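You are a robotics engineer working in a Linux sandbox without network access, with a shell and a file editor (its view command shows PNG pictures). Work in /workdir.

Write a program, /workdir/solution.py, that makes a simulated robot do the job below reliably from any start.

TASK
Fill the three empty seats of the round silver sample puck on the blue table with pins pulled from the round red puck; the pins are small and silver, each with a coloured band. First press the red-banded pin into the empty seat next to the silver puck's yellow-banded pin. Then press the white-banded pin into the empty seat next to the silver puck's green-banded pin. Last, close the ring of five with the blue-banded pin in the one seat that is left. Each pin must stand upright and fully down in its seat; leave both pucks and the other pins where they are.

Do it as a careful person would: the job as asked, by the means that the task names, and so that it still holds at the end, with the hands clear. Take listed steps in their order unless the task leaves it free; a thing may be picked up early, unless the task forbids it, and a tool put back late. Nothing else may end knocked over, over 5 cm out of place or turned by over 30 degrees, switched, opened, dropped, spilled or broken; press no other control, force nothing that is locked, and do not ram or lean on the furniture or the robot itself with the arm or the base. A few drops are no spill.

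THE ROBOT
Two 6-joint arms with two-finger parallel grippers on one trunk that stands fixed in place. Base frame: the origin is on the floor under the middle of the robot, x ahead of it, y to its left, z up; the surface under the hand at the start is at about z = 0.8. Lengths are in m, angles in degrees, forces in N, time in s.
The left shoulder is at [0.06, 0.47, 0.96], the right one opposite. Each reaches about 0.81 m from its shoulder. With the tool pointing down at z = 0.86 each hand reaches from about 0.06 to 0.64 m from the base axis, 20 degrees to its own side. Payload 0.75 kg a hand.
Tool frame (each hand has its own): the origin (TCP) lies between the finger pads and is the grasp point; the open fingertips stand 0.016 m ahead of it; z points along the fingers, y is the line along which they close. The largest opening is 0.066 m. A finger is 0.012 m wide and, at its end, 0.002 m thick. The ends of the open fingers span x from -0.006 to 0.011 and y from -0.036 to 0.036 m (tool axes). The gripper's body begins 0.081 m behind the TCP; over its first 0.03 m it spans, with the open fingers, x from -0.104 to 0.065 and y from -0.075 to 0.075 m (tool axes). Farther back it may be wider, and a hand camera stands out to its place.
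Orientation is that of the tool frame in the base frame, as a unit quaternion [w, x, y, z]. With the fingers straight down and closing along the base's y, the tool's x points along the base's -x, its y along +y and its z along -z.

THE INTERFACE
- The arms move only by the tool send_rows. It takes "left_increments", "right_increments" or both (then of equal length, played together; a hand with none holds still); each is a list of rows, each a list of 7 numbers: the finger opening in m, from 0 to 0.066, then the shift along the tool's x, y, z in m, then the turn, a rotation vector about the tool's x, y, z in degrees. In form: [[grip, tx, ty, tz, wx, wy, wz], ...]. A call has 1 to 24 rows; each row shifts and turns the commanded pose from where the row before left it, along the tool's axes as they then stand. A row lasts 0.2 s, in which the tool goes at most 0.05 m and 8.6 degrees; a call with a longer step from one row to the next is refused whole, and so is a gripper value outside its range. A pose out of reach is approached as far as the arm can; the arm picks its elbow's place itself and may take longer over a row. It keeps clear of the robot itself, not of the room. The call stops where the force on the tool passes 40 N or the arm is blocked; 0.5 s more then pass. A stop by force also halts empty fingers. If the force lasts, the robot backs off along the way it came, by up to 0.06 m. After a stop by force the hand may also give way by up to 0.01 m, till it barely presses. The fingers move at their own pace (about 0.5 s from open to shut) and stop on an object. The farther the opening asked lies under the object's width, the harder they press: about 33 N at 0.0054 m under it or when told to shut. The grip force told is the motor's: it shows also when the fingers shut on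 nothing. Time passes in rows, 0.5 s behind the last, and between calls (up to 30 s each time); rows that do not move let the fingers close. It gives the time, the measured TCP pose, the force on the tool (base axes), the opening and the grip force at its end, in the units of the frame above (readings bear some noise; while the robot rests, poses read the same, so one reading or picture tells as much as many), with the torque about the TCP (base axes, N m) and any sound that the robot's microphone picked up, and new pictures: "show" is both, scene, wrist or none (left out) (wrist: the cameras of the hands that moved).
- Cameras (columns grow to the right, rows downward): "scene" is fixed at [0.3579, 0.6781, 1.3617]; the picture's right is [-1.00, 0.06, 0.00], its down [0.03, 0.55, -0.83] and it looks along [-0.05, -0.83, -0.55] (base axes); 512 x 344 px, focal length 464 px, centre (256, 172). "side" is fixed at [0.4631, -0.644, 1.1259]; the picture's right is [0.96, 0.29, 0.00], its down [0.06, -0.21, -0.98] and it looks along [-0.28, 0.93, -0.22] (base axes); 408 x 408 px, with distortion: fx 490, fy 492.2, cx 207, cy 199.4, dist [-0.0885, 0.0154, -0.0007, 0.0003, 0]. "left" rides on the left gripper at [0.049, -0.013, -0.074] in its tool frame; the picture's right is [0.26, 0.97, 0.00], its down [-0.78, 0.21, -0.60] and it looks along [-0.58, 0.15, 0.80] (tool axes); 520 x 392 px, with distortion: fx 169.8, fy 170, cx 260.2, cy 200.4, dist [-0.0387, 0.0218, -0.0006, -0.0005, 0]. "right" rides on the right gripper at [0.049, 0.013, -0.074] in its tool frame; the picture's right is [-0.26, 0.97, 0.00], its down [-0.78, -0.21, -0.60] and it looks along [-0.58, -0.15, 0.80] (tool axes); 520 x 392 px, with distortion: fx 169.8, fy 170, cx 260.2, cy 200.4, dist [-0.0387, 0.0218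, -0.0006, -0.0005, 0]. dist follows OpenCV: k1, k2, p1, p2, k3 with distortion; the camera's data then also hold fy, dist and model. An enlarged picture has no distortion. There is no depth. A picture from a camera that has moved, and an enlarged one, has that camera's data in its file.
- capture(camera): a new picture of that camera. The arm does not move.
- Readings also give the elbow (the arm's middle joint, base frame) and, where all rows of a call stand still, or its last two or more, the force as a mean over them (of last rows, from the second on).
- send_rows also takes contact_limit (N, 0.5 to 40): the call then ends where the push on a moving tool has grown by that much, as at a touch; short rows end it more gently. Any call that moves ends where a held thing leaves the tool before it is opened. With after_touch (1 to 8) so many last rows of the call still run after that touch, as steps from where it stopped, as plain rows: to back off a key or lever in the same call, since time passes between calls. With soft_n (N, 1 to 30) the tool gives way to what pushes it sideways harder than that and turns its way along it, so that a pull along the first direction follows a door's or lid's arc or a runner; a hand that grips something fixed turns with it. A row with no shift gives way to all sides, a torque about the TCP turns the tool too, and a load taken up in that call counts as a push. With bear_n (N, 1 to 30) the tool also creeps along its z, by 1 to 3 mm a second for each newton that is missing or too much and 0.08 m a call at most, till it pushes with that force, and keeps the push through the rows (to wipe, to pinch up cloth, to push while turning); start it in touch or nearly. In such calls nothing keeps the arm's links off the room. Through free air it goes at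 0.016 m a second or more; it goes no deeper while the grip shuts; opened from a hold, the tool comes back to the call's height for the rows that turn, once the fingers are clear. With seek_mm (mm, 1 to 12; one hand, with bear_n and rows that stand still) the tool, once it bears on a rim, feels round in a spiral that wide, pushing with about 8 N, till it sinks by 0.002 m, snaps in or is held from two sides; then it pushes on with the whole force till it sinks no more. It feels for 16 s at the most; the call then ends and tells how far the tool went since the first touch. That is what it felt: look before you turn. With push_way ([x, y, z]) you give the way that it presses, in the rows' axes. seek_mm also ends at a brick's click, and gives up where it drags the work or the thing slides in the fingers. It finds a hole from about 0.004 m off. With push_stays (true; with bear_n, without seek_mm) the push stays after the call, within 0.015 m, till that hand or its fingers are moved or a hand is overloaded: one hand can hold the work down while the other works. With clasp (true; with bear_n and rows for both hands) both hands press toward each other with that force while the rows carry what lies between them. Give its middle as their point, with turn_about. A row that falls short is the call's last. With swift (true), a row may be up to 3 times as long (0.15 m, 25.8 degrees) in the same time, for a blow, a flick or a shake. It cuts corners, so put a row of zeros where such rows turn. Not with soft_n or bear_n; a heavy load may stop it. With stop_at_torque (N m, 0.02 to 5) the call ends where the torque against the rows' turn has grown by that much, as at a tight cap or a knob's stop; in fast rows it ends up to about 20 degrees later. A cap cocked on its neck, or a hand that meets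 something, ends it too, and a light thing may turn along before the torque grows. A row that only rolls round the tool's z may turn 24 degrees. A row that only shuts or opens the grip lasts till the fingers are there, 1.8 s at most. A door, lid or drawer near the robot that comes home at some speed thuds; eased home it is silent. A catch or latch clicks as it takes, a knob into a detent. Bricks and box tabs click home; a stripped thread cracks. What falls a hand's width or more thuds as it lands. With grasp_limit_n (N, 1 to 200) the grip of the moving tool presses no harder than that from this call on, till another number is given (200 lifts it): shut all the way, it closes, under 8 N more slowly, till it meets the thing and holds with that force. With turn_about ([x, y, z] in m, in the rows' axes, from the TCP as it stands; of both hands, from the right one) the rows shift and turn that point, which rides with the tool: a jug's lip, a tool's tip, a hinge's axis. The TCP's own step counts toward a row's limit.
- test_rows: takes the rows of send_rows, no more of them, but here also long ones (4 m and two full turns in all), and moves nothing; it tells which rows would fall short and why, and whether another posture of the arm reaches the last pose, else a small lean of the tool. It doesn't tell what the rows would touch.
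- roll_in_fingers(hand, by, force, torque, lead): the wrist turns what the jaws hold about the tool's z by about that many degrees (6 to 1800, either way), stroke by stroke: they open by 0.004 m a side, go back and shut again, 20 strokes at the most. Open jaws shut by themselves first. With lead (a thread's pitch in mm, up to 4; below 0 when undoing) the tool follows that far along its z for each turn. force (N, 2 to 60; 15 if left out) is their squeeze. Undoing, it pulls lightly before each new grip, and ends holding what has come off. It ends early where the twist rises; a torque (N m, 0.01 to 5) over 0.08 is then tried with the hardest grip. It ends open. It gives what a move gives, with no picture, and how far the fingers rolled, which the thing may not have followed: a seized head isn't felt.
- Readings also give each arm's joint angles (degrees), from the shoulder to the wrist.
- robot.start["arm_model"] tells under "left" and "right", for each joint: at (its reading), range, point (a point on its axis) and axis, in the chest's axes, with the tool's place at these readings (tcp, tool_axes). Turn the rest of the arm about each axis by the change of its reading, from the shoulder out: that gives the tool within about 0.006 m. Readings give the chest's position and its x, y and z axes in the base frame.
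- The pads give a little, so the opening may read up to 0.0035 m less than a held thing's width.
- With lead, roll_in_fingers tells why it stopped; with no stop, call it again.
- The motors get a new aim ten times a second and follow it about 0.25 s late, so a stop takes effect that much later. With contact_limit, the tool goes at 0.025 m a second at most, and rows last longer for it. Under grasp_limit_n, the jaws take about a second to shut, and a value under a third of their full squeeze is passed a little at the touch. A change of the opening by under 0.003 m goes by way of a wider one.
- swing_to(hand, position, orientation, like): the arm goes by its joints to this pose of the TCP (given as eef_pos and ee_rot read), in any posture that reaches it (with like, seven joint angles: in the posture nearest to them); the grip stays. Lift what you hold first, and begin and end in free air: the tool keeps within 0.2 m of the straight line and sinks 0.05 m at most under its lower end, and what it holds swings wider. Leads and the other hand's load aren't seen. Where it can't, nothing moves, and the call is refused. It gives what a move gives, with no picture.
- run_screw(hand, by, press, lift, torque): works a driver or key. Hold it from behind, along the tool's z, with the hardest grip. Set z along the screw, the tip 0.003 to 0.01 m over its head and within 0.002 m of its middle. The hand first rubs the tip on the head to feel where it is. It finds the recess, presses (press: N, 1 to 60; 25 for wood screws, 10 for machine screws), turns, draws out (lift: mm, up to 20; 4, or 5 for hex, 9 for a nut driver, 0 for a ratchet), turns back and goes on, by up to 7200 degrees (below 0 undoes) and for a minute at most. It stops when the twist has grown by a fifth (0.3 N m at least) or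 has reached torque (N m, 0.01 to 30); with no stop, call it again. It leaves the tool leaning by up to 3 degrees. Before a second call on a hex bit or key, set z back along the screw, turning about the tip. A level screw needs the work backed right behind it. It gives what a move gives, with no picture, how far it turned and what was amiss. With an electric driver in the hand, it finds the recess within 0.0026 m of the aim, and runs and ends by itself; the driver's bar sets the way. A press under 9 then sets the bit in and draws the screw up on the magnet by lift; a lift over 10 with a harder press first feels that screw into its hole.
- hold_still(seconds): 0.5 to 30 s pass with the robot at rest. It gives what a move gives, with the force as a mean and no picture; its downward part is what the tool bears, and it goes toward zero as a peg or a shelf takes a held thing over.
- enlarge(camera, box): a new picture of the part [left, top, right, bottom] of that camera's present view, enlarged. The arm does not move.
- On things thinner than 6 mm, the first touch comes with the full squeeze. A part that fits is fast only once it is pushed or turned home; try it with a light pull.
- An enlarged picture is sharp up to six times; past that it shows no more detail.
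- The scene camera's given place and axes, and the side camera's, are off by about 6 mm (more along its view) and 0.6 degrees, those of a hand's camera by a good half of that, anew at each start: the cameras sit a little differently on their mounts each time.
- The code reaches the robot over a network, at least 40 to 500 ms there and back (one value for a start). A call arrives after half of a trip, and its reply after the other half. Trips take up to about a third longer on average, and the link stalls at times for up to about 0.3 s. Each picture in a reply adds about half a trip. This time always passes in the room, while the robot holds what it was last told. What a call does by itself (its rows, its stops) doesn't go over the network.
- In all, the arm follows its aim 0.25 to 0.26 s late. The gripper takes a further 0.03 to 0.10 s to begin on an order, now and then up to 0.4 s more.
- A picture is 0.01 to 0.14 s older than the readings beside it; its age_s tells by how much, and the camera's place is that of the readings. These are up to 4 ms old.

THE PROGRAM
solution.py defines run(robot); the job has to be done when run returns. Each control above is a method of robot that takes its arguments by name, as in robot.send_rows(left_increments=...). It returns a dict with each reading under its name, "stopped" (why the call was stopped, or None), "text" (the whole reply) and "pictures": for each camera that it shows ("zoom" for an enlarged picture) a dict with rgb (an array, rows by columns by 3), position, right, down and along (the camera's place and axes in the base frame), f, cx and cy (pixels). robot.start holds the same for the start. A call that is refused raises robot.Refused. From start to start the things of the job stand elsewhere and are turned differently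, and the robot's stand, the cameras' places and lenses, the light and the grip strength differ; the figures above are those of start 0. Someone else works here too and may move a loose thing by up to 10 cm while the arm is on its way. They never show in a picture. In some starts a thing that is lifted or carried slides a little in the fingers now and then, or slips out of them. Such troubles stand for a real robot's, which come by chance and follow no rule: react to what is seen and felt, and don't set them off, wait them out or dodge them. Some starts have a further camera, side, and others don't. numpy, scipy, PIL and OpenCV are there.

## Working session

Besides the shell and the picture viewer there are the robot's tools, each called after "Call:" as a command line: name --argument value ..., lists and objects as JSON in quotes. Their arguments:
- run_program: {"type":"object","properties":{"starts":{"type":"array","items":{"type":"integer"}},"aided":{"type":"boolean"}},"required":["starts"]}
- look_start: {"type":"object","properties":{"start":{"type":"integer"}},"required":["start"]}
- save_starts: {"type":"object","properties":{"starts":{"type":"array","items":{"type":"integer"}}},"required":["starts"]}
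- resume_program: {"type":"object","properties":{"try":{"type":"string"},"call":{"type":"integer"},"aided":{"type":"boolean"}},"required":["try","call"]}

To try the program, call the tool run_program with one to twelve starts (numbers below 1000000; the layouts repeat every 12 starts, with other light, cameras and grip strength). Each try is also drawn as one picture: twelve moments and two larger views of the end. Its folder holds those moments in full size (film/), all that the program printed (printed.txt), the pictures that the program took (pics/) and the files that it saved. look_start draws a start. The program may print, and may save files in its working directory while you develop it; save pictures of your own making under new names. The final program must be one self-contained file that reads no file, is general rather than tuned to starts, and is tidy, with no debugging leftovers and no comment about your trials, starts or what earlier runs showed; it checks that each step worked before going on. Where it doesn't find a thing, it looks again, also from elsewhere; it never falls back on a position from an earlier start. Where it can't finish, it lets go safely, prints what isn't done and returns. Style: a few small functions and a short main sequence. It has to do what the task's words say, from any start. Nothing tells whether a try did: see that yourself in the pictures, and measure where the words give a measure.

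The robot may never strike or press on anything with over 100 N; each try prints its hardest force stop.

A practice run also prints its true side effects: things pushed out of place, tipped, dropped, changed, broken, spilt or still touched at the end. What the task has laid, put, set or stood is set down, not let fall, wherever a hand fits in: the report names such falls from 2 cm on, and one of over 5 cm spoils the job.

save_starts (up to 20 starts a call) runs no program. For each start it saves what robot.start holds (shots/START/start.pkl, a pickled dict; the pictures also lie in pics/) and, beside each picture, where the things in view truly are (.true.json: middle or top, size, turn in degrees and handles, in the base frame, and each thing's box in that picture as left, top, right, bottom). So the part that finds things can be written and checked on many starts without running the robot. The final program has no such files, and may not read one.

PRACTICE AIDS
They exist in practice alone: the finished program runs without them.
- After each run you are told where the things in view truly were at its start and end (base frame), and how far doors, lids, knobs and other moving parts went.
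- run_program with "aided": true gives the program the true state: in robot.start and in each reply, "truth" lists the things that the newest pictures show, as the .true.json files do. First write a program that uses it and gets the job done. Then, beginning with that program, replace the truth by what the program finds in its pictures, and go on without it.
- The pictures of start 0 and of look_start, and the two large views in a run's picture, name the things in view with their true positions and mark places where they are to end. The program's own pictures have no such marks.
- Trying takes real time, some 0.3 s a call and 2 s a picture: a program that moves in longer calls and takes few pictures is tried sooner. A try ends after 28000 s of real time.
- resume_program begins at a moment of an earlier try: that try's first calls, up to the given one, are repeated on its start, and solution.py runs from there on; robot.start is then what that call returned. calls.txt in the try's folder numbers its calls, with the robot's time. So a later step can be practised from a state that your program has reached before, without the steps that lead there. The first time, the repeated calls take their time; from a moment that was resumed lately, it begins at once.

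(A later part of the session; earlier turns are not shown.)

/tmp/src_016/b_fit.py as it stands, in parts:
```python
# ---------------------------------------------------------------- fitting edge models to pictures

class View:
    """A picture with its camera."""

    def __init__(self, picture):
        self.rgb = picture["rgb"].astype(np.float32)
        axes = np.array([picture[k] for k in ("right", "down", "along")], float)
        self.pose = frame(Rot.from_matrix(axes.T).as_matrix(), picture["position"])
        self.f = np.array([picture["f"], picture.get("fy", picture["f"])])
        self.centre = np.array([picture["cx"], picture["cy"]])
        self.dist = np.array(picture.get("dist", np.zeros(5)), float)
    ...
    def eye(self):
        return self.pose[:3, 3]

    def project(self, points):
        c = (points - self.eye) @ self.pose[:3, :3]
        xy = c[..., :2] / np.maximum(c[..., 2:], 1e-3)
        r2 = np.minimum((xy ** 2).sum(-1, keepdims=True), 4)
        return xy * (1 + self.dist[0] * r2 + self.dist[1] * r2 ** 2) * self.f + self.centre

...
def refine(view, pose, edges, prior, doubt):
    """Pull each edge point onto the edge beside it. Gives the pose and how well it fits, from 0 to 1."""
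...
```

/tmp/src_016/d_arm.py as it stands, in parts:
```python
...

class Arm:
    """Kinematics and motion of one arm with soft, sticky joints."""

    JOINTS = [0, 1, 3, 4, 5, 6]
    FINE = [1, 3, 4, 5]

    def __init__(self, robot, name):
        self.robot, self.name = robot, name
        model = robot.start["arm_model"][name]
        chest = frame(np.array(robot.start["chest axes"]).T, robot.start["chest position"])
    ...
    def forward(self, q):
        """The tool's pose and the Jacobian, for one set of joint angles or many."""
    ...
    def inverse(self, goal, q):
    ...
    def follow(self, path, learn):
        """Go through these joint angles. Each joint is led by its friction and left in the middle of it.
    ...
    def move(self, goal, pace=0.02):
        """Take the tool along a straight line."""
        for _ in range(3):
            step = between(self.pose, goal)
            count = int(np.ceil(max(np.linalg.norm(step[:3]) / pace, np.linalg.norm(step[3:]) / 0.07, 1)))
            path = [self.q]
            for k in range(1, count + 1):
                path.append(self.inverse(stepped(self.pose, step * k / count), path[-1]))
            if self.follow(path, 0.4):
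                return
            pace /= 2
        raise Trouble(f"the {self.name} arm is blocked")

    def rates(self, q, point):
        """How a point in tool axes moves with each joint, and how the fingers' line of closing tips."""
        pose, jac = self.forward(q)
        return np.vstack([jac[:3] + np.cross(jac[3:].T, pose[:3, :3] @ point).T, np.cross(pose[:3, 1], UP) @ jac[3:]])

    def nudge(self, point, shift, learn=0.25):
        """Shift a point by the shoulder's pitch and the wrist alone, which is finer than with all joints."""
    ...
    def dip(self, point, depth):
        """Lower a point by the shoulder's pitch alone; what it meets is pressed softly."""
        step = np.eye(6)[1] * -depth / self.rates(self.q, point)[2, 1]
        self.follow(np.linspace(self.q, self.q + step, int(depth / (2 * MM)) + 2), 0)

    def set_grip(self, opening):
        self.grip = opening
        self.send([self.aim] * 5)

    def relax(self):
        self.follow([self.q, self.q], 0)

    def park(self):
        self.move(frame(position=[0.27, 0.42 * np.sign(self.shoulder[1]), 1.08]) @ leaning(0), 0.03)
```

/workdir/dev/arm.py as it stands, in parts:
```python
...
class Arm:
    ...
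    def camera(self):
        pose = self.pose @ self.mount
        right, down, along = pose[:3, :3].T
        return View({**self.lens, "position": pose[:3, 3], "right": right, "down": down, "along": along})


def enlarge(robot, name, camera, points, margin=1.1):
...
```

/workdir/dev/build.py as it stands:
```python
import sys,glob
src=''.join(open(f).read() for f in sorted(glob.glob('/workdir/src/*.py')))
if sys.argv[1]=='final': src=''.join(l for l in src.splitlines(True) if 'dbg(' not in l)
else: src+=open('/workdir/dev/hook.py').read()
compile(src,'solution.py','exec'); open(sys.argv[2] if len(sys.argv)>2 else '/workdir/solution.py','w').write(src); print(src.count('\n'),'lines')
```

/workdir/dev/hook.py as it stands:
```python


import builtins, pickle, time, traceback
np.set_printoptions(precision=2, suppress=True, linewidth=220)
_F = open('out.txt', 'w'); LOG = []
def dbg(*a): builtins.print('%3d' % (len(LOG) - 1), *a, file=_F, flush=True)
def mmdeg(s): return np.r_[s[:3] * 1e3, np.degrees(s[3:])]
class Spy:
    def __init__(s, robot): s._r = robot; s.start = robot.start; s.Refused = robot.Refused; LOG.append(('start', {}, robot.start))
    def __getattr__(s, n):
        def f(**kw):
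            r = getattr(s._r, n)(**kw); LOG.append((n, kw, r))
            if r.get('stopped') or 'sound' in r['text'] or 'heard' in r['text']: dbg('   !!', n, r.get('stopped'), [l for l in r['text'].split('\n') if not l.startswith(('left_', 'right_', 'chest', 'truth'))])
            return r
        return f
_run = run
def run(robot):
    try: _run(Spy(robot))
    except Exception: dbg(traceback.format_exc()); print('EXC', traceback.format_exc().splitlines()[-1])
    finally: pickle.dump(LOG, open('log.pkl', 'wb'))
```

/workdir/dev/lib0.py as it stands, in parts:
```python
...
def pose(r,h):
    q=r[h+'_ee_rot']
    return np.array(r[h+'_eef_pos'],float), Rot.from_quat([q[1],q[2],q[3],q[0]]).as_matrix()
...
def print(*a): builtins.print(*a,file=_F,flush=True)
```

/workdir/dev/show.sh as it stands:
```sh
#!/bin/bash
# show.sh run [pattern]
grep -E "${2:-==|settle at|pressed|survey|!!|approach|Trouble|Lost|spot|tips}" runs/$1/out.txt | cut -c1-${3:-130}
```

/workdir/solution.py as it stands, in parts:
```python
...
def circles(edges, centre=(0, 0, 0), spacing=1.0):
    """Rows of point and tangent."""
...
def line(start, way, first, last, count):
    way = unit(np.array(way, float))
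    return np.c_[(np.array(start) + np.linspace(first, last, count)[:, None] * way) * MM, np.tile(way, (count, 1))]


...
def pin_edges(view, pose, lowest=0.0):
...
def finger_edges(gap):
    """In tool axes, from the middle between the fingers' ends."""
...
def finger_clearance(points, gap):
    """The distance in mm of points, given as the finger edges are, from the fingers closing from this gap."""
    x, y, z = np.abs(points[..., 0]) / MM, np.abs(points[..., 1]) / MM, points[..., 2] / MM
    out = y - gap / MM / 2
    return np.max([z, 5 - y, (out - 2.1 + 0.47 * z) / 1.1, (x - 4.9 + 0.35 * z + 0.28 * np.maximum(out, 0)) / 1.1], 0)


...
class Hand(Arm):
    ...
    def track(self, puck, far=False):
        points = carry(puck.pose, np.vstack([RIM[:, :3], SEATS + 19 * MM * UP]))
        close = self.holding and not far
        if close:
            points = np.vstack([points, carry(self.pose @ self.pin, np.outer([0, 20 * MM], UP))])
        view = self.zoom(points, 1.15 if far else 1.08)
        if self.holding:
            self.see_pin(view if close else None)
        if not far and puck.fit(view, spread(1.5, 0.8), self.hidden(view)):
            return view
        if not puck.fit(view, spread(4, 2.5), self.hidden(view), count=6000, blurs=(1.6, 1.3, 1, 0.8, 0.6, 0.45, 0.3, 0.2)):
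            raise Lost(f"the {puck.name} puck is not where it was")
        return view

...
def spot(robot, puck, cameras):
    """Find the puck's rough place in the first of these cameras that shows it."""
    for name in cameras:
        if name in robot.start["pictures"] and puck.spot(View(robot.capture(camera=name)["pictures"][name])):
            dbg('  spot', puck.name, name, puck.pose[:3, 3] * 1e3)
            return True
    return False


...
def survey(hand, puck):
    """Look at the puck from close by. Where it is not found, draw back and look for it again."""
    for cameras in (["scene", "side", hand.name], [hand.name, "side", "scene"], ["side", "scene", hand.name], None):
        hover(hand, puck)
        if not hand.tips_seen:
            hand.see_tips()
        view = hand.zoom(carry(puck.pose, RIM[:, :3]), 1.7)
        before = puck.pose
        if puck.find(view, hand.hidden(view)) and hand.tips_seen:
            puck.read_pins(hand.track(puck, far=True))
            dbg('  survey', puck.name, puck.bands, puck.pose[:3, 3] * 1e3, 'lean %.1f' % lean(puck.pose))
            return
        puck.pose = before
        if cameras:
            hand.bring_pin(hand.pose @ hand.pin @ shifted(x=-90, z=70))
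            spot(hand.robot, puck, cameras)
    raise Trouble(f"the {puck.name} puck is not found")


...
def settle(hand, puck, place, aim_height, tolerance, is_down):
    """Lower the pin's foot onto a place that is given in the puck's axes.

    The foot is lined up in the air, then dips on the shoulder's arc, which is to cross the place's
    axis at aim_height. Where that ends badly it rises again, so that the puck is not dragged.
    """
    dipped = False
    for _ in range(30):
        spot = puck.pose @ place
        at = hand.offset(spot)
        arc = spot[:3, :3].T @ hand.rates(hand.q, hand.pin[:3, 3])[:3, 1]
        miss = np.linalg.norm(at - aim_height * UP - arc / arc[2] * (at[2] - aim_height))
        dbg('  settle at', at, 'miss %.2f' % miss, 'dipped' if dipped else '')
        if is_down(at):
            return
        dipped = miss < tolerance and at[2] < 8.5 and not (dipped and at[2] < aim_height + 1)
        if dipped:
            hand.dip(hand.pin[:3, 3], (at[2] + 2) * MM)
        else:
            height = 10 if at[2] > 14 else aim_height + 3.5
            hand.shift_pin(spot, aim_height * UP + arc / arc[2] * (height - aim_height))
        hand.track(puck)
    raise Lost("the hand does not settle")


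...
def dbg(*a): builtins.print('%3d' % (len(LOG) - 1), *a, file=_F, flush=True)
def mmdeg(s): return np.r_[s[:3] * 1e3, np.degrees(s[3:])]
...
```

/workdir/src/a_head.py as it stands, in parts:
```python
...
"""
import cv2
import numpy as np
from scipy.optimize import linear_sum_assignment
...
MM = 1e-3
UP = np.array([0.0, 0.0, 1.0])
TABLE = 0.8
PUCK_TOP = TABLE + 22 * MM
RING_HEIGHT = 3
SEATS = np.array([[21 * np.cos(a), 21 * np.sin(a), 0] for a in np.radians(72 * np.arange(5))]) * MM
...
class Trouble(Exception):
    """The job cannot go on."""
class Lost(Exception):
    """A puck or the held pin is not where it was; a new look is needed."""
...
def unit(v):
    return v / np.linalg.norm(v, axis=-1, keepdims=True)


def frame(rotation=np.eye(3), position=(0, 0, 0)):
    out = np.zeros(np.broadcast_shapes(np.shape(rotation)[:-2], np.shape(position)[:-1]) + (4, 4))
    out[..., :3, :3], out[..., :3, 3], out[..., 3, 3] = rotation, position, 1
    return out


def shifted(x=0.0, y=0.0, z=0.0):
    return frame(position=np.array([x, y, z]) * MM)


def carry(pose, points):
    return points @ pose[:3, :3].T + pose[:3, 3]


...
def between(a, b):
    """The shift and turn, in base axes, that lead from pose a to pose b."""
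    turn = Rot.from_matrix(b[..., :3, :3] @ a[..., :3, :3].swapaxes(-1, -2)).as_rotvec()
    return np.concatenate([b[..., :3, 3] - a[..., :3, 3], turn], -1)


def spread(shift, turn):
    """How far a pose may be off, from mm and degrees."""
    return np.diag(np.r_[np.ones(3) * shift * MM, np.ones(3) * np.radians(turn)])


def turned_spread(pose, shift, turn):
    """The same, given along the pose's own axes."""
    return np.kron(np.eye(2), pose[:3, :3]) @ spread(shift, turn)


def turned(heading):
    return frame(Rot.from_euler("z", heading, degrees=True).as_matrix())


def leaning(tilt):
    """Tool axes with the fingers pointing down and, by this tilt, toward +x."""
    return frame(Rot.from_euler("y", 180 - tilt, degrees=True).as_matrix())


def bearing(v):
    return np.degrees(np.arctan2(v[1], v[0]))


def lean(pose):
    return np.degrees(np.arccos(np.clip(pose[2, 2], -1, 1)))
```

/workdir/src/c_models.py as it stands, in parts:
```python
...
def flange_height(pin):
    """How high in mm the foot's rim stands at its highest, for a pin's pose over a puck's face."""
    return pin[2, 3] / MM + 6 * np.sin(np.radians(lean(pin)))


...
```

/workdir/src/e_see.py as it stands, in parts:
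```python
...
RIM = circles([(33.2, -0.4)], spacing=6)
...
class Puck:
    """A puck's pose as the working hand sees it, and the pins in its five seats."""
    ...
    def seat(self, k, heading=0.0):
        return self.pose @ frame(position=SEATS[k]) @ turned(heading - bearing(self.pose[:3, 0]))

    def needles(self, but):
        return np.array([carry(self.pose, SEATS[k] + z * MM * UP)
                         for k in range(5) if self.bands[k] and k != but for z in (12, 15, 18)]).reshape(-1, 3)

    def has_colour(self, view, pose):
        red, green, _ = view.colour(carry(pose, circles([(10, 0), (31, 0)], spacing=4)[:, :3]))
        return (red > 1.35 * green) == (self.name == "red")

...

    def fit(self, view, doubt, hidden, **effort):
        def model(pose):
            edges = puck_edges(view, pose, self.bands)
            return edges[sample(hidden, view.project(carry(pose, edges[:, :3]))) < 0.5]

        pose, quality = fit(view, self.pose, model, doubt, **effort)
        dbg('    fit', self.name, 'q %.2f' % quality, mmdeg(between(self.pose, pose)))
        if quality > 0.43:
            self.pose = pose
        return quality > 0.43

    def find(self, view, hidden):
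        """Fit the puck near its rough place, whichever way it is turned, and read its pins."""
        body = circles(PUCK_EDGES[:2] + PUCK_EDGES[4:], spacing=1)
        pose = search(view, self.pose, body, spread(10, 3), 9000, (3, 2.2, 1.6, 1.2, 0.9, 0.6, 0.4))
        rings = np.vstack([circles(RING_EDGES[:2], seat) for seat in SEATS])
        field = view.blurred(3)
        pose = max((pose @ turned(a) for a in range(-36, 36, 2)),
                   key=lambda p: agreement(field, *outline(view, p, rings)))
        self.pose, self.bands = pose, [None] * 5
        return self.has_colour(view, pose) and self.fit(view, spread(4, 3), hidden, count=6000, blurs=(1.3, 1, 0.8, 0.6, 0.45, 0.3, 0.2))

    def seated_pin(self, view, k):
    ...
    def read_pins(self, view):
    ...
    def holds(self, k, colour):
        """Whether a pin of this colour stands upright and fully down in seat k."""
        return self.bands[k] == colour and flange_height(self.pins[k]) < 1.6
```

View /tmp/m.png

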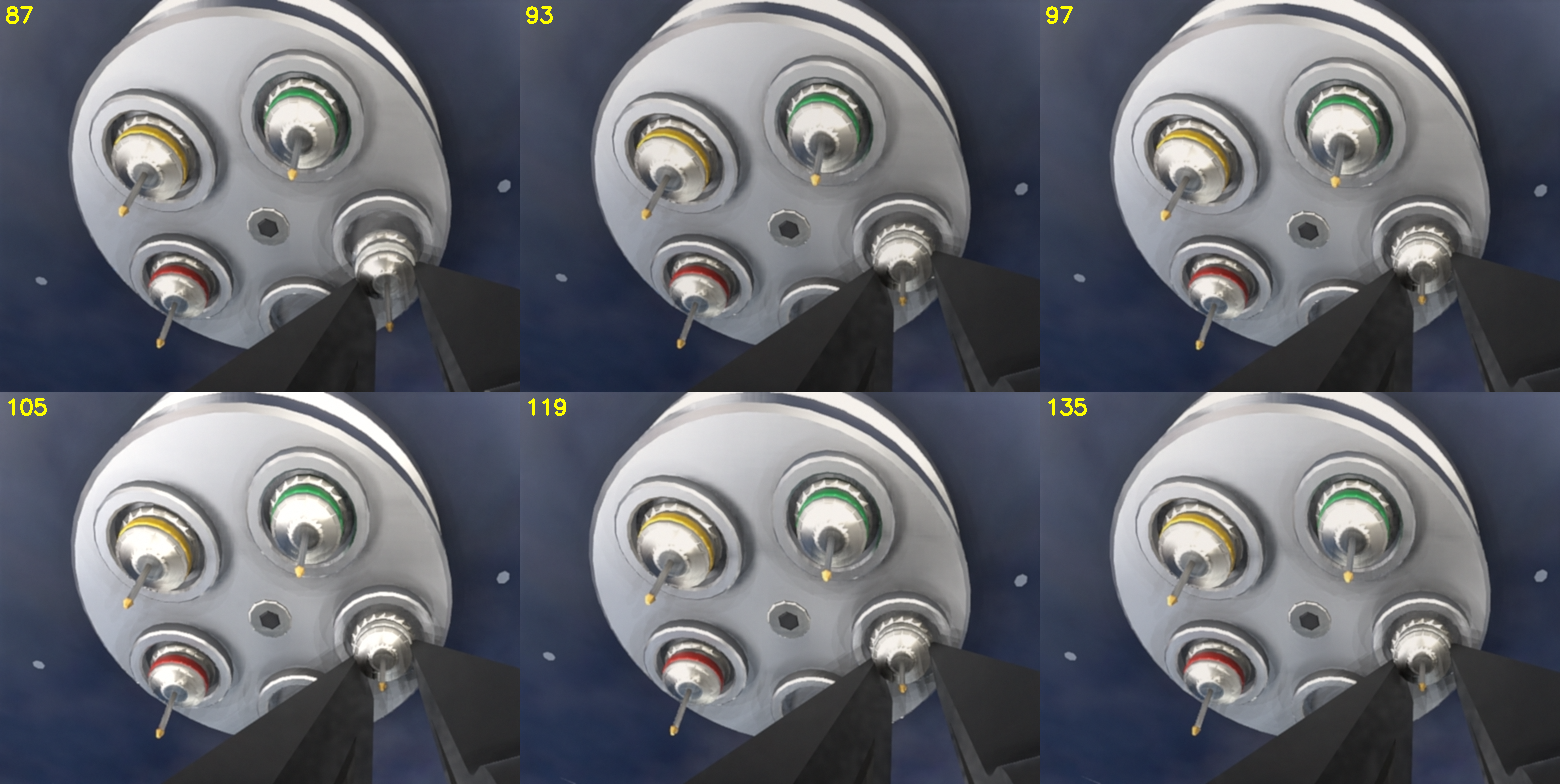

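```bash
cd /workdir && cat > src/f_hand.py <<'E'
# ---------------------------------------------------------------- the hand and its camera

OPEN = 0.016
WIDE_SEARCH = dict(count=6000, blurs=(1.6, 1.3, 1, 0.8, 0.6, 0.45, 0.3, 0.2))


class Hand(Arm):
    """An arm with its camera. In tool axes, `tips` is where the fingers end, `pin` the held pin as the camera
    makes it out, and `foot` where a pin's foot is or will be, with the axes in which it is to stand upright."""

    def __init__(self, robot, name):
        super().__init__(robot, name)
        self.lens = View(robot.start["pictures"][name])
        self.mount = np.linalg.inv(self.pose) @ self.lens.pose
        self.tips, self.tips_seen = shifted(2.5, 0, 16), False
        self.foot = self.pinch(20)
        self.pin = self.holding = None

    def pinch(self, tilt):
        """Where a pin's foot stands when the fingers' lower corners have it at this tilt."""
        ahead = 0.55 / np.tan(np.radians(tilt))
        return self.tips @ shifted(6, 0, 0.4) @ np.linalg.inv(leaning(tilt)) @ shifted(ahead, 0, -RING_HEIGHT)

    def send(self, poses):
        done = super().send(poses)
        if self.holding and self.gap < 0.006:
            self.holding = None
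            raise Lost("the pin is not in the fingers")
        return done

    def zoom(self, points, margin):
        self.lens.pose = self.pose @ self.mount
        uv, full = self.lens.project(points), self.lens.size
        low, high = uv.min(0), uv.max(0)
        size = full * np.clip(((high - low) / full).max() * margin, 1 / 6, 1)
        corner = np.clip((low + high - size) / 2, 0, full - size)
        box = np.r_[np.ceil(corner), np.floor(corner + size)].astype(int).tolist()
        view = View(self.robot.enlarge(camera=self.name, box=box)["pictures"]["zoom"])
        view.pose = self.lens.pose
        return view

    def hidden(self, view):
        """A mask of what the fingers and the held pin cover."""
        y = self.gap / MM / 2
        finger = np.array([[s * (5.5 + slope * d), y - 0.7 + out * (3.3 + 0.5 * d), -d]
                           for s in (1, -1) for d in (-0.5, 45) for out, slope in ((0, 0.35), (1, 0.2))]) * MM
        solids = [carry(self.pose @ self.tips, finger * [1, s, 1]) for s in (1, -1)]
        if self.holding:
            solids.append(carry(self.pose @ self.pin, circles([(6.4, 0), (5.6, 7)])[:, :3]))
        mask = np.zeros(view.rgb.shape[:2], np.float32)
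        for points in solids:
            cv2.fillConvexPoly(mask, cv2.convexHull(view.project(points).astype(np.int32)), 1)
        return mask

    def see_tips(self):
        """Measure where the fingers' ends lie for this camera."""
        self.set_grip(0.05)
        edges, tips = finger_edges(self.gap), self.pose @ self.tips
        view = self.zoom(carry(tips, edges[:, :3]), 1.3)
        tips, quality = fit(view, tips, lambda _: edges, spread(3, 0.3), **WIDE_SEARCH)
        dbg('  tips %.2f' % quality, mmdeg(between(self.tips, np.linalg.inv(self.pose) @ tips)))
        if quality > 0.6:
            self.tips, self.tips_seen = np.linalg.inv(self.pose) @ tips, True
        self.set_grip(OPEN)

    def see_pin(self, view=None, margin=0.09):
        """Measure how the held pin sits in the fingers. It counts as slid only where that fits better by a margin."""
        before = self.pose @ self.pin
        view = view or self.zoom(carry(before, 8 * MM * UP)[None], 1)
        pin, quality = refine(view, before, pin_edges(view, before), before, spread(0.15, 1))
        shift = pin[:3, 3] - before[:3, 3]
        shift -= self.ray() * (self.ray() @ shift)
        doubt = turned_spread(before, [1.3, 0.3, 1.3], [1.5, 7, 0.1])
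        for width, effort in ((1, dict(count=2400)), (2.2, WIDE_SEARCH)):
            slid, better = fit(view, before, lambda pose: pin_edges(view, pose), width * doubt, **effort)
            if better > quality + margin:
                pin, quality, shift = slid, better, slid[:3, 3] - before[:3, 3]
            if quality > 0.36:
                break
        dbg('    pin q %.2f %.2f' % (quality, better), 'SLID' if quality == better else '', mmdeg(between(np.eye(4), np.linalg.inv(before) @ pin))[:5], 'corner at', carry(np.linalg.inv(pin) @ self.pose @ self.tips, np.array([6, 0, 0.4]) * MM) / MM, 'lean %.1f' % lean(np.linalg.inv(self.pose @ self.foot) @ pin), 'gap', self.gap)
        if quality < 0.22:
            raise Lost("the held pin is not made out")
        self.pin = np.linalg.inv(self.pose) @ pin
        self.foot[:3, 3] += shift @ self.pose[:3, :3]

    def ray(self):
        return unit(self.pose[:3, :3] @ (self.foot[:3, 3] - self.mount[:3, 3]))

    def anchor(self, too_high):
        """Depth is what the camera tells worst. Set it right by a height, in mm, that is known from touch."""
        deeper = np.clip(-0.75 * too_high / self.ray()[2], -1.2, 1.2)
        dbg('    anchor %.2f' % deeper)
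        self.foot[:3, 3] += deeper * MM * self.ray() @ self.pose[:3, :3]

    def track(self, puck, far=False):
        points = carry(puck.pose, np.vstack([RIM[:, :3], SEATS + 19 * MM * UP]))
        close = self.holding and not far
        if close:
            points = np.vstack([points, carry(self.pose @ self.pin, np.outer([0, 20 * MM], UP))])
        view = self.zoom(points, 1.15 if far else 1.08)
        if self.holding:
            self.see_pin(view if close else None)
        if not far and puck.fit(view, spread(1.5, 0.8), self.hidden(view)):
            return view
        if not puck.fit(view, spread(4, 2.5), self.hidden(view), **WIDE_SEARCH):
            raise Lost(f"the {puck.name} puck is not where it was")
        return view

    def offset(self, spot):
        """Where the foot is from this spot, in mm."""
        return (np.linalg.inv(spot) @ self.pose @ self.foot)[:3, 3] / MM

    def shift_foot(self, spot, to):
        self.nudge(self.foot[:3, 3], spot[:3, :3] @ (to - self.offset(spot)) * MM)

    def bring_foot(self, pose, pace=0.02):
        self.move(pose @ np.linalg.inv(self.foot), pace)

    def grasp(self, colour, pin):
        self.pin = np.linalg.inv(self.pose) @ pin
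        self.foot[:3, 3] = self.pin[:3, 3]
        self.holding = colour
        self.set_grip(0.0)
        self.see_pin(margin=-1)

    def release(self):
        self.relax()
        self.holding = None
        self.set_grip(OPEN)

    def rise(self, height):
        """Lift the foot to at least this height in mm over the pucks."""
        short = PUCK_TOP + height * MM - (self.pose @ self.foot)[2, 3]
        if short > 8 * MM:
            self.nudge(self.foot[:3, 3], short * UP)

    def withdraw(self):
        self.rise(40)
        self.bring_foot(self.pose @ self.foot @ shifted(x=-90, z=70))


E
cat > src/g_plan.py <<'E'
# ---------------------------------------------------------------- choosing how to hold the hand

TILTS = np.arange(15, 46, 3)
SWINGS = np.arange(-60, 61, 10)
NO_NEEDLES = np.zeros((0, 3))
OUT_OF_REACH = 1000


def strain(hand, spot, needles, foot):
    """How awkward it is to bring the foot onto this spot at the best heading, and that heading."""
    out = bearing(spot[:3, 3] - hand.shoulder)
    goals = spot @ turned(out + SWINGS - bearing(spot[:3, 0])) @ np.linalg.inv(foot)
    q = hand.inverse(goals, np.tile(np.radians([-out, 35, 80, 0, 50, 0]), (len(goals), 1)))
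    short = np.linalg.norm(between(hand.forward(q)[0], goals), axis=1) > MM
    room = np.array([finger_clearance(carry(np.linalg.inv(goal @ hand.tips), needles), OPEN).min(initial=9)
                     for goal in goals])
    elbow, wrist = np.degrees(q[:, 2]), np.degrees(q[:, 4])
    cost = (np.maximum(3.5 - room, 0) ** 2 + (np.maximum(55 - elbow, 0) / 6) ** 2
            + (np.maximum(30 - wrist, 0) / 8) ** 2 + (SWINGS / 30) ** 2 + OUT_OF_REACH * short)
    best = cost.argmin()
    strain.last = room[best], elbow[best], wrist[best], SWINGS[best]  # dbg(
    return cost[best], out + SWINGS[best]


def best_tilt(hand, *visits):
    """The tilt that suits all these spots, each given with the needles around it."""
    costs = [sum(strain(hand, *visit, hand.pinch(tilt))[0] for visit in visits) + ((tilt - 24) / 15) ** 2
             for tilt in TILTS]
    return TILTS[np.argmin(costs)]


def facing(hand, spot, needles):
    """The spot, turned to the heading at which the hand comes to it best."""
    cost, heading = strain(hand, spot, needles, hand.foot)
    dbg('  facing cost %.1f' % cost, 'clr %.1f el %.0f w %.0f sw %d' % strain.last)
    if cost >= OUT_OF_REACH:
        raise Trouble(f"a puck is out of the {hand.name} arm's reach")
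    return spot @ turned(heading - bearing(spot[:3, 0]))


E
cat > src/h_job.py <<'E'
# ---------------------------------------------------------------- looking

def spot(robot, puck, cameras):
    """Find the puck's rough place in the first of these cameras that shows it."""
    return any(puck.spot(View(robot.capture(camera=name)["pictures"][name]))
               for name in cameras if name in robot.start["pictures"])


def locate(robot, hands, puck):
    """Where no camera shows the puck, take the arms out of the view, then let their cameras look over the table."""
    for lookout in (PARKED, (0.40, 0.25, 1.02), (0.42, 0.13, 1.0), None):
        if spot(robot, puck, ["scene", "side", "left", "right"]):
            dbg('  spot', puck.name, puck.pose[:3, 3] * 1e3)
            return
        for hand in hands if lookout else []:
            hand.park(lookout)
    raise Trouble(f"the {puck.name} puck is not found")


def hover(hand, puck, aside):
    """Bring the fingers well over the puck, coming in from above; short of it where the arm is stretched."""
    out = puck.pose[:3, 3] - hand.shoulder
    short = np.clip((np.linalg.norm(out[:2]) - 0.62) / MM / 3, 0, 27)
    above = puck.pose @ turned(bearing(out) - bearing(puck.pose[:3, 0])) @ shifted(-short, aside, 48)
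    if not hand.holding:
        hand.foot = hand.pinch(best_tilt(hand, (above, NO_NEEDLES)))
    goal = facing(hand, above, NO_NEEDLES)
    if (hand.pose @ hand.foot)[2, 3] > goal[2, 3] + 0.08:
        hand.bring_foot(goal @ shifted(x=-60, z=70), 0.03)
    hand.rise(42)
    hand.bring_foot(goal, 0.015)


def survey(hand, puck, as_expected):
    """Read the puck's pins from close by; again from elsewhere while it is not found or not as expected."""
    cameras, reads = ["scene", "side", hand.name], 0
    for aside in (0, 30, -30, 0, 30):
        hover(hand, puck, aside)
        if not hand.tips_seen:
            hand.see_tips()
        view = hand.zoom(carry(puck.pose, RIM[:, :3]), 1.7)
        if puck.find(view, hand.hidden(view)) and hand.tips_seen:
            puck.read_pins(hand.track(puck, far=True))
            dbg('  survey', puck.name, puck.bands, [p is not None and round(flange_height(p), 1) for p in puck.pins], puck.pose[:3, 3] * 1e3, 'lean %.1f' % lean(puck.pose), 'ok' if as_expected() else 'UNEXPECTED')
            reads += 1
            if as_expected() or reads == 3:
                return
        else:
            dbg('  NOT FOUND', puck.name)
            hand.withdraw()
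            spot(hand.robot, puck, cameras)
            cameras = cameras[-1:] + cameras[:-1]
    raise Trouble(f"the {puck.name} puck is not made out")


# ---------------------------------------------------------------- taking and setting a pin

def approach(hand, puck, k, height):
    """Bring the foot to this height over seat k. Gives the seat, turned as the hand is, in the puck's axes."""
    place = np.linalg.inv(puck.pose) @ facing(hand, puck.seat(k), puck.needles(k))
    for level in (height + 12, height, height, height):
        hand.bring_foot(puck.pose @ place @ shifted(z=level), 0.008)
        hand.track(puck, far=True)
        off = np.linalg.inv(puck.pose @ place) @ hand.pose @ hand.foot
        dbg('  coarse', mmdeg(between(np.eye(4), off)))
        if level == height and lean(off) < 1.2 and np.linalg.norm(off[:2, 3]) < 4 * MM:
            break
    return place


def lower(hand, puck, place, aim_height, tolerance):
    """Line the foot up in the air, then dip it on the shoulder's arc, which is to cross the place's axis at
    aim_height. It never steers in touch, so the puck is not dragged. Gives where the foot came to rest."""
    dipped, height = False, None
    for tries in range(20):
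        spot = puck.pose @ place
        at = hand.offset(spot)
        arc = spot[:3, :3].T @ hand.rates(hand.q, hand.foot[:3, 3])[:3, 1]
        miss = np.linalg.norm(at - aim_height * UP - arc / arc[2] * (at[2] - aim_height))
        dbg('  lower at', at, 'miss %.2f' % miss, 'dipped' if dipped else '')
        if dipped and (at[2] < aim_height + 0.7 or at[2] > height - 0.4):
            return at
        dipped, height = tries and miss < tolerance + 0.02 * tries and at[2] < 8.5, at[2]
        if dipped:
            hand.dip(hand.foot[:3, 3], (height + 1.5) * MM)
        else:
            hand.shift_foot(spot, aim_height * UP + arc / arc[2] * (10 - aim_height if height > 14 else 3.5))
        hand.track(puck)
    raise Lost("the hand does not settle")


def pick(hand, puck, k, tilt):
    hand.foot = hand.pinch(tilt)
    place = approach(hand, puck, k, 22)
    place[:2, 3] = puck.pins[k][:2, 3]
    for _ in range(5):
        if (np.abs(lower(hand, puck, place, 0, 1.0)) < [1.3, 1.7, 1.3]).all():
            break
    else:
        raise Lost("the fingers do not get down beside the pin")
    hand.grasp(puck.bands[k], puck.pose @ place)
    if puck.holds(k, hand.holding):
        hand.anchor(hand.offset(puck.pose @ place)[2])
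    hand.shift_foot(puck.pose @ place, 26 * UP)
    hand.see_pin()


def insert(hand, puck, k):
    place = approach(hand, puck, k, 24)
    for _ in range(6):
        if lower(hand, puck, place, 2.2, 0.7)[2] < RING_HEIGHT:
            hand.dip(hand.foot[:3, 3], 6 * MM)
            hand.track(puck)
        pin = frame(hand.pin[:3, :3], hand.foot[:3, 3])
        height = flange_height(np.linalg.inv(puck.pose) @ hand.pose @ pin)
        dbg('  pressed', hand.offset(puck.pose @ place), 'rim %.2f' % height)
        if height < 2:
            hand.release()
            hand.shift_foot(puck.pose @ place, 26 * UP)
            return
        if height < RING_HEIGHT + 1.8:
            hand.anchor(height - RING_HEIGHT)
    raise Lost("the pin does not go into its seat")


def set_down(hand):
    """Stand the held pin on the table, this side of the pucks."""
    hand.withdraw()
    hand.bring_foot(frame(position=(TABLE + 0.015 - (hand.pose @ hand.foot)[2, 3]) * UP) @ hand.pose @ hand.foot, 0.01)
    hand.dip(hand.foot[:3, 3], 0.025)
    hand.release()


# ---------------------------------------------------------------- the job

ORDER = ("red", "white", "blue")


def seats(silver):
    """Each colour's seat: red goes beside yellow, white beside green, and blue between them."""
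    if "yellow" not in silver.bands or "green" not in silver.bands:
        return {}
    yellow, green = silver.bands.index("yellow"), silver.bands.index("green")
    steps = {"red": 1, "blue": 2, "white": 3} if (yellow - green) % 5 in (1, 4) else {}
    return {colour: (yellow + (yellow - green) * step) % 5 for colour, step in steps.items()}


def seated(silver):
    return [colour for colour, k in seats(silver).items() if silver.holds(k, colour)]


def check(hand, silver, placed):
    """Look whether the silver puck holds these pins, upright and fully down, and no others than its own."""
    survey(hand, silver, lambda: seats(silver) and {*seated(silver)} == {*placed} == {*silver.bands} & {*ORDER})
    if not seats(silver):
        raise Trouble("the silver puck's yellow and green pins are not seen side by side")
    return seated(silver)


def fetch(hand, colour, red, silver):
    """Take the pin from the red puck, or from the silver one where it did not come to sit well."""
    source = silver if colour in silver.bands else red
    if source is red:
        survey(hand, red, lambda: any(red.holds(k, colour) for k in range(5)))
    if colour not in source.bands:
        raise Trouble(f"the {colour}-banded pin is not found")
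    k, goal = source.bands.index(colour), seats(silver)[colour]
    tilt = best_tilt(hand, (source.seat(k), source.needles(k)), (silver.seat(goal), silver.needles(goal)))
    dbg('==', colour, hand.name, 'tilt', tilt, 'from', source.name)
    pick(hand, source, k, tilt)


def fill(hand, red, silver):
    """Work on the first pin that is not seated, till a look shows them all."""
    placed = []
    for _ in range(16):
        try:
            placed = check(hand, silver, placed)
            if len(placed) == len(ORDER):
                return
            if hand.holding:
                colour = hand.holding
                insert(hand, silver, seats(silver)[colour])
                placed.append(colour)
            else:
                colour = next(colour for colour in ORDER if colour not in placed)
                fetch(hand, colour, red, silver)
        except Lost as why:
            dbg('Lost', why); print('Lost', why)
            if not hand.holding:
                hand.set_grip(OPEN)
    raise Trouble("too many tries failed")


def run(robot):
    hands = [Hand(robot, name) for name in ("left", "right")]
    red, silver = Puck("red"), Puck("silver")
    hand = None
    try:
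        locate(robot, hands, red)
        locate(robot, hands, silver)
        hand, idle = sorted(hands, key=lambda h: max(np.linalg.norm(p.pose[:3, 3] - h.shoulder) for p in (red, silver)))
        idle.park(PARKED)
        fill(hand, red, silver)
    except (Trouble, robot.Refused) as why:
        dbg('Trouble', why)
        print(f"Not done: {why}. Not seen seated: {', '.join(c for c in ORDER if c not in seated(silver))}.")
    with suppress(Trouble, Lost, robot.Refused):
        if hand and hand.holding:
            set_down(hand)
    with suppress(Trouble, Lost, robot.Refused):
        if hand:
            hand.withdraw()
E
python3 - <<'E'
import sys; sys.path.insert(0,'/workdir/dev'); from ed import *
sub('a_head.py','import cv2\n','from contextlib import suppress\n\nimport cv2\n')
sub('d_arm.py','''        for _ in range(3):
            step = between(self.pose, goal)''','''        for _ in range(6):
            step = between(self.pose, goal)''')
sub('d_arm.py','''        """Take the tool along a straight line."""''','''        """Take the tool along a straight line. On a stretched arm the joints' friction alone can stop a call."""''')
sub('d_arm.py','''            if self.follow(path, 0.4):
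                return
            pace /= 2
''','''            if self.follow(path, 0.4) or np.linalg.norm(between(self.pose, goal)[:3]) < 0.012:
                return
''')
sub('d_arm.py','''    def park(self):
        self.move(frame(position=[0.27, 0.42 * np.sign(self.shoulder[1]), 1.08]) @ leaning(0), 0.03)''','''    def park(self, place):
        """Hang the fingers straight down at this place, mirrored to the arm's own side."""
        self.move(frame(position=place * np.sign([1, self.shoulder[1], 1])) @ leaning(0), 0.03)''')
sub('d_arm.py','''class Arm:
''','''PARKED = (0.27, 0.42, 1.08)


class Arm:
''')
sub('e_see.py','''        self.pose, self.bands = pose, [None] * 5
        return self.has_colour(view, pose) and self.fit(view, spread(4, 3), hidden, count=6000, blurs=(1.3, 1, 0.8, 0.6, 0.45, 0.3, 0.2))
''','''        return self.has_colour(view, pose) and self.fit(view, pose, spread(4, 3), hidden, **WIDE_SEARCH)
''')
sub('e_see.py','''    def fit(self, view, doubt, hidden, **effort):''','''    def fit(self, view, prior, doubt, hidden, **effort):''')
sub('e_see.py','''fit(view, self.pose, model, doubt, **effort)''','''fit(view, prior, model, doubt, **effort)''')
sub('e_see.py','''whichever way it is turned, and read its pins."""''','''whichever way it is turned."""''')
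sub('f_hand.py','''WIDE_SEARCH = dict(count=6000, blurs=(1.6, 1.3, 1, 0.8, 0.6, 0.45, 0.3, 0.2))
''','')
sub('b_fit.py','''class View:
''','''WIDE_SEARCH = dict(count=6000, blurs=(1.6, 1.3, 1, 0.8, 0.6, 0.45, 0.3, 0.2))


class View:
''')
sub('f_hand.py','puck.fit(view, spread(1.5, 0.8)','puck.fit(view, puck.pose, spread(1.5, 0.8)')
sub('f_hand.py','puck.fit(view, spread(4, 2.5)','puck.fit(view, puck.pose, spread(4, 2.5)')
E
sed -i 's/^grep -E .*/grep -E "${2:-==|lower at|pressed|survey|!!|facing|Trouble|Lost|spot|tips|anchor|SLID|NOT}" runs\/$1\/out.txt | cut -c1-${3:-130}/' dev/show.sh
python3 dev/build.py dev && python3 -m pyflakes solution.py 2>&1 | head
```

```text
938 lines
python3.13: No module named pyflakes
```

```bash
cd /workdir && python3 - <<'E'
import sys; sys.path.insert(0,'/workdir/dev'); from ed import *
cut('h_job.py','def seated(silver):','def fetch(','''def seated(silver):
    return {colour for colour, k in seats(silver).items() if silver.holds(k, colour)}


def check(hand, silver, placed):
    """Look which pins stand upright and fully down in their seats, with a second look where it is not these."""
    survey(hand, silver, lambda: seats(silver) and seated(silver) == placed == {*silver.bands} & {*ORDER})
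    if not seats(silver):
        raise Trouble("the silver puck's yellow and green pins are not seen side by side")
    return seated(silver)


''')
cut('h_job.py','    placed = []','        except Lost as why','''    placed = set()
    for _ in range(16):
        try:
            placed = check(hand, silver, placed)
            left = [colour for colour in ORDER if colour not in placed]
            if colour := hand.holding:
                insert(hand, silver, seats(silver)[colour])
                placed.add(colour)
            elif left:
                fetch(hand, left[0], red, silver)
            else:
                return
''')
E
python3 dev/build.py dev
```

```text
937 lines
```

Call:
run_program --starts '[33]' --aided true

```text
start 33: the program ran to its end; ended at 300 s after 156 calls; force stops 0; side effects: none; picture: runs/018_start33/film.png
truly, at the start (base frame, m): red sample pin middle [0.385, -0.301, 0.831], turned -90.0 degrees; seat of the silver sample puck top [0.451, -0.194, 0.822], turned -174.0 degrees; white sample pin middle [0.365, -0.286, 0.831], turned -90.0 degrees; seat of the silver sample puck top [0.424, -0.164, 0.822], turned -174.0 degrees; blue sample pin middle [0.405, -0.286, 0.831], turned -90.0 degrees; seat of the silver sample puck top [0.449, -0.169, 0.822], turned -174.0 degrees; green sample pin middle [0.412, -0.185, 0.831], turned -174.0 degrees; x-ray lamp middle [0.564, -0.55, 0.885], turned -90.0 degrees; silver sample puck middle [0.433, -0.183, 0.812], turned -174.0 degrees; yellow sample pin middle [0.429, -0.204, 0.831], turned -174.0 degrees; left shutter lamp middle [0.602, -0.473, 0.885], turned -90.0 degrees; yellow sample pin middle [0.373, -0.263, 0.831], turned -90.0 degrees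; red sample puck middle [0.385, -0.28, 0.812], turned -90.0 degrees; right shutter lamp middle [0.549, -0.626, 0.885], turned -90.0 degrees; green sample pin middle [0.397, -0.263, 0.831], turned -90.0 degrees; left mirror knob middle [0.69, -0.487, 1.039], turned to 0.0 degrees (shut -150.0, open 150.0)
truly, at the end (base frame, m): red sample pin middle [0.452, -0.195, 0.831], turned -82.0 degrees; seat of the silver sample puck top [0.452, -0.195, 0.822], turned -176.0 degrees; white sample pin middle [0.427, -0.164, 0.831], turned -81.0 degrees; seat of the silver sample puck top [0.426, -0.164, 0.822], turned -176.0 degrees; blue sample pin middle [0.451, -0.171, 0.831], turned -80.0 degrees; seat of the silver sample puck top [0.45, -0.17, 0.822], turned -176.0 degrees; yellow sample pin middle [0.373, -0.264, 0.831], turned -90.0 degrees; green sample pin middle [0.397, -0.264, 0.831], turned -90.0 degrees; green sample pin middle [0.413, -0.185, 0.831], turned -176.0 degrees; yellow sample pin middle [0.429, -0.204, 0.831], turned -176.0 degrees; red sample puck middle [0.385, -0.281, 0.812], turned -90.0 degrees; silver sample puck middle [0.434, -0.184, 0.812], turned -176.0 degrees; tool head middle [0.605, -0.254, 0.825], turned 147.0 degrees; left shutter lamp middle [0.602, -0.473, 0.885], turned -90.0 degrees; x-ray lamp middle [0.564, -0.55, 0.885], turned -90.0 degrees; scan button middle [0.738, -0.15, 0.863], slid to -0.0 (shut 0.0, open 0.003)
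truly, parts that move: left mirror knob turns from -150 (shut) to 150 (open) degrees: 0 at the start, 0 to 0 on the way, 0 at the end; scan button slides from 0 (shut) to 3 (open) mm: -0 at the start, -0 to -0 on the way, -0 at the end; right shutter button slides from 0 (shut) to 3 (open) mm: -0 at the start, -0 to -0 on the way, -0 at the end
```

```bash
cd /workdir && dev/show.sh 018_start33; grep "pin q" runs/018_start33/out.txt | cut -c1-150 | head -24; ls runs/018_start33
```

```text
  1   spot red [ 388. -289.  822.]
  2   spot silver [ 439. -193.  822.]
  3   facing cost 0.0 clr 9.0 el 107 w 34 sw 0
  7   tips 0.90 [-1.65 -0.92 -0.05 -0.04 -0.    0.06]
 10   survey silver [None, None, None, 'green', 'yellow'] [False, False, False, np.float64(0.1), np.float64(0.0)] [ 435.21 -182.43
 10   facing cost 0.0 clr 9.0 el 127 w 32 sw 0
 13   survey red ['blue', 'green', 'yellow', 'white', 'red'] [np.float64(0.1), np.float64(0.1), np.float64(0.0), np.float64(0.1), 
 13 == red right tilt 15 from red
 13   facing cost 0.0 clr 3.9 el 126 w 31 sw 0
 17   lower at [ 0.56 -0.15 21.71] miss 6.07 
 19   lower at [ 2.13 -0.86  9.62] miss 1.28 
 21   lower at [ 1.53 -0.69  3.13] miss 0.78 
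 23   lower at [ 0.78 -0.63 -0.01] miss 1.01 dipped
 25     pin q 0.54 0.54 SLID [-0.43 -0.62  0.79 -0.42 -1.19] corner at [-0.75 -0.05  2.25] lean 2.2 gap 0.0094
 25     anchor 0.83
 27   facing cost 0.0 clr 9.0 el 97 w 48 sw 0
 32   survey silver [None, None, None, 'green', 'yellow'] [False, False, False, np.float64(0.0), np.float64(0.0)] [ 436.22 -183.91
 32   facing cost 0.0 clr 9.0 el 99 w 41 sw 0
 38   lower at [ 0.35  0.28 22.82] miss 4.58 
 40   lower at [ 2.13 -1.04 11.22] miss 0.92 
 42   lower at [ 0.93 -0.52  5.19] miss 0.48 
 44   lower at [ 0.76 -1.04  3.32] miss 1.12 dipped
 46   lower at [ 0.86 -1.05  5.29] miss 1.00 
 48   lower at [ 0.9  -0.8   6.51] miss 0.76 
 50   lower at [-0.91  0.11  0.64] miss 0.49 dipped
 52   pressed [-0.09  0.08  0.23] rim 0.40
 55   facing cost 0.0 clr 9.0 el 106 w 35 sw 0
 59   survey silver ['red', None, None, 'green', 'yellow'] [np.float64(0.0), False, False, np.float64(0.0), np.float64(0.0)] [ 436
 59   facing cost 0.0 clr 9.0 el 127 w 29 sw 0
 62   survey red ['blue', 'green', 'yellow', 'white', None] [np.float64(0.1), np.float64(0.1), np.float64(0.0), np.float64(0.1), F
 62 == white right tilt 15 from red
 62   facing cost 0.0 clr 9.0 el 128 w 30 sw 0
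 66   lower at [-0.97 -0.28 20.31] miss 7.37 
 68   lower at [ 2.49 -0.87  9.1 ] miss 0.97 
 70   lower at [ 1.94 -0.63  3.7 ] miss 0.85 
 72   lower at [ 0.73 -0.71  0.04] miss 1.01 dipped
 74     pin q 0.54 0.54 SLID [-0.68 -0.63  0.82 -0.39 -1.  ] corner at [-0.55 -0.09  2.27] lean 2.1 gap 0.0095
 74     anchor 0.97
 76   facing cost 0.0 clr 9.0 el 97 w 48 sw 0
 81   survey silver ['red', None, None, 'green', 'yellow'] [np.float64(0.1), False, False, np.float64(0.1), np.float64(0.0)] [ 437
 81   facing cost 0.0 clr 9.0 el 99 w 41 sw 0
 87   lower at [-0.6  -0.58 23.3 ] miss 5.48 
 89   lower at [ 0.56 -0.24  8.16] miss 1.00 
 91   lower at [1.01 0.67 6.24] miss 0.76 
 93   lower at [ 0.24 -0.    4.52] miss 0.39 
 95   lower at [-0.4  -0.7   0.39] miss 0.75 dipped
 97   pressed [ 0.54 -0.94  0.25] rim 0.41
100   facing cost 0.0 clr 9.0 el 106 w 35 sw 0
104   survey silver ['red', None, 'white', 'green', 'yellow'] [np.float64(0.0), False, np.float64(0.0), np.float64(0.0), np.float6
104   facing cost 0.0 clr 9.0 el 127 w 29 sw 0
107   survey red ['blue', 'green', 'yellow', None, None] [np.float64(0.1), np.float64(0.1), np.float64(0.1), False, False] [ 386.5
107 == blue right tilt 18 from red
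107   facing cost 0.1 clr 7.8 el 123 w 28 sw 0
111   lower at [-0.28 -0.96 22.11] miss 6.78 
113   lower at [ 2.91 -0.97 10.75] miss 0.96 
115   lower at [ 1.06 -0.72  4.02] miss 0.73 
117   lower at [ 0.21 -0.98 -0.03] miss 1.01 dipped
119     pin q 0.49 0.49 SLID [-0.07 -0.76  0.73 -0.21 -0.37] corner at [-1.32 -0.25  2.29] lean 1.8 gap 0.0092
119     anchor 0.97
121   facing cost 0.0 clr 9.0 el 101 w 43 sw 0
126   survey silver ['red', None, 'white', 'green', 'yellow'] [np.float64(0.1), False, np.float64(0.1), np.float64(0.0), np.float6
126   facing cost 0.0 clr 4.5 el 98 w 38 sw 0
132   lower at [ 0.73 -0.05 24.1 ] miss 4.27 
134   lower at [ 1.72 -0.16 10.87] miss 0.49 
136   lower at [ 1.7  -0.74  5.95] miss 0.98 
138   lower at [ 1.59 -0.02  5.95] miss 0.60 
140   lower at [ 1.37 -0.15  3.14] miss 1.12 dipped
142   lower at [ 1.39 -0.47  4.56] miss 0.87 
144   lower at [1.53 0.07 6.43] miss 0.44 
146   lower at [-0.08 -0.27  0.07] miss 0.60 dipped
148   pressed [ 0.15 -0.52 -0.08] rim 0.14
151   facing cost 0.0 clr 9.0 el 107 w 34 sw 0
155   survey silver ['red', 'blue', 'white', 'green', 'yellow'] [np.float64(0.0), np.float64(0.1), np.float64(0.0), np.float64(-0.
 25     pin q 0.54 0.54 SLID [-0.43 -0.62  0.79 -0.42 -1.19] corner at [-0.75 -0.05  2.25] lean 2.2 gap 0.0094
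 27     pin q 0.53 0.54  [ 0.02 -0.02 -0.01 -0.12  0.01] corner at [-0.77 -0.04  2.26] lean 2.2 gap 0.0094
 32     pin q 0.49 0.48  [ 0.02 -0.02 -0.01 -0.14 -0.08] corner at [-0.78 -0.03  2.27] lean 2.4 gap 0.0094
 35     pin q 0.54 0.54  [ 0.    0.   -0.01 -0.02  0.11] corner at [-0.79 -0.04  2.28] lean 2.3 gap 0.0094
 38     pin q 0.55 0.55  [-0.   -0.02 -0.01 -0.07  0.14] corner at [-0.79 -0.02  2.29] lean 2.2 gap 0.0094
 40     pin q 0.58 0.58  [ 0.02 -0.03  0.01 -0.07 -0.06] corner at [-0.81  0.    2.28] lean 2.2 gap 0.0094
 42     pin q 0.59 0.59  [ 0.02 -0.03  0.   -0.09 -0.21] corner at [-0.82  0.02  2.28] lean 2.5 gap 0.0094
 44     pin q 0.57 0.58  [ 0.02 -0.05  0.01 -0.07 -0.15] corner at [-0.84  0.07  2.27] lean 2.6 gap 0.0094
 46     pin q 0.61 0.61  [ 0.01 -0.   -0.01 -0.16 -0.  ] corner at [-0.84  0.07  2.28] lean 2.7 gap 0.0094
 48     pin q 0.59 0.59  [0.01 0.   0.   0.03 0.07] corner at [-0.85  0.07  2.28] lean 2.6 gap 0.0094
 50     pin q 0.52 0.52  [-0.05 -0.01 -0.03  0.    0.12] corner at [-0.81  0.08  2.3 ] lean 2.5 gap 0.0094
 52     pin q 0.55 0.56  [-0.   -0.   -0.01 -0.06 -0.1 ] corner at [-0.81  0.08  2.31] lean 2.6 gap 0.0094
 74     pin q 0.54 0.54 SLID [-0.68 -0.63  0.82 -0.39 -1.  ] corner at [-0.55 -0.09  2.27] lean 2.1 gap 0.0095
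 76     pin q 0.59 0.59  [ 0.02 -0.01  0.01 -0.17  0.02] corner at [-0.56 -0.08  2.26] lean 2.1 gap 0.0095
 81     pin q 0.49 0.48  [ 0.01 -0.02  0.    0.28 -0.35] corner at [-0.56 -0.05  2.26] lean 2.5 gap 0.0095
 84     pin q 0.50 0.50  [ 0.01 -0.01  0.    0.34 -0.14] corner at [-0.56 -0.02  2.26] lean 2.6 gap 0.0095
 87     pin q 0.52 0.52  [-0.01  0.02 -0.   -0.04  0.12] corner at [-0.56 -0.05  2.26] lean 2.5 gap 0.0095
 89     pin q 0.59 0.61  [ 0.01 -0.05  0.   -0.37  0.09] corner at [-0.57 -0.01  2.26] lean 2.4 gap 0.0095
 91     pin q 0.57 0.59  [ 0.02 -0.   -0.   -0.13 -0.05] corner at [-0.59 -0.01  2.26] lean 2.5 gap 0.0095
 93     pin q 0.56 0.58  [ 0.02 -0.03 -0.   -0.3   0.01] corner at [-0.61  0.01  2.26] lean 2.5 gap 0.0095
 95     pin q 0.52 0.52  [ 0.   -0.02 -0.    0.02 -0.09] corner at [-0.61  0.03  2.26] lean 2.6 gap 0.0095
 97     pin q 0.55 0.55  [ 0.01 -0.02 -0.    0.   -0.09] corner at [-0.61  0.05  2.27] lean 2.7 gap 0.0095
119     pin q 0.49 0.49 SLID [-0.07 -0.76  0.73 -0.21 -0.37] corner at [-1.32 -0.25  2.29] lean 1.8 gap 0.0092
121     pin q 0.52 0.53  [ 0.04 -0.15  0.01 -0.28 -0.11] corner at [-1.35 -0.11  2.28] lean 1.9 gap 0.0092
calls.txt
film
film.png
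log.pkl
out.txt
pics
printed.txt
solution.py
```

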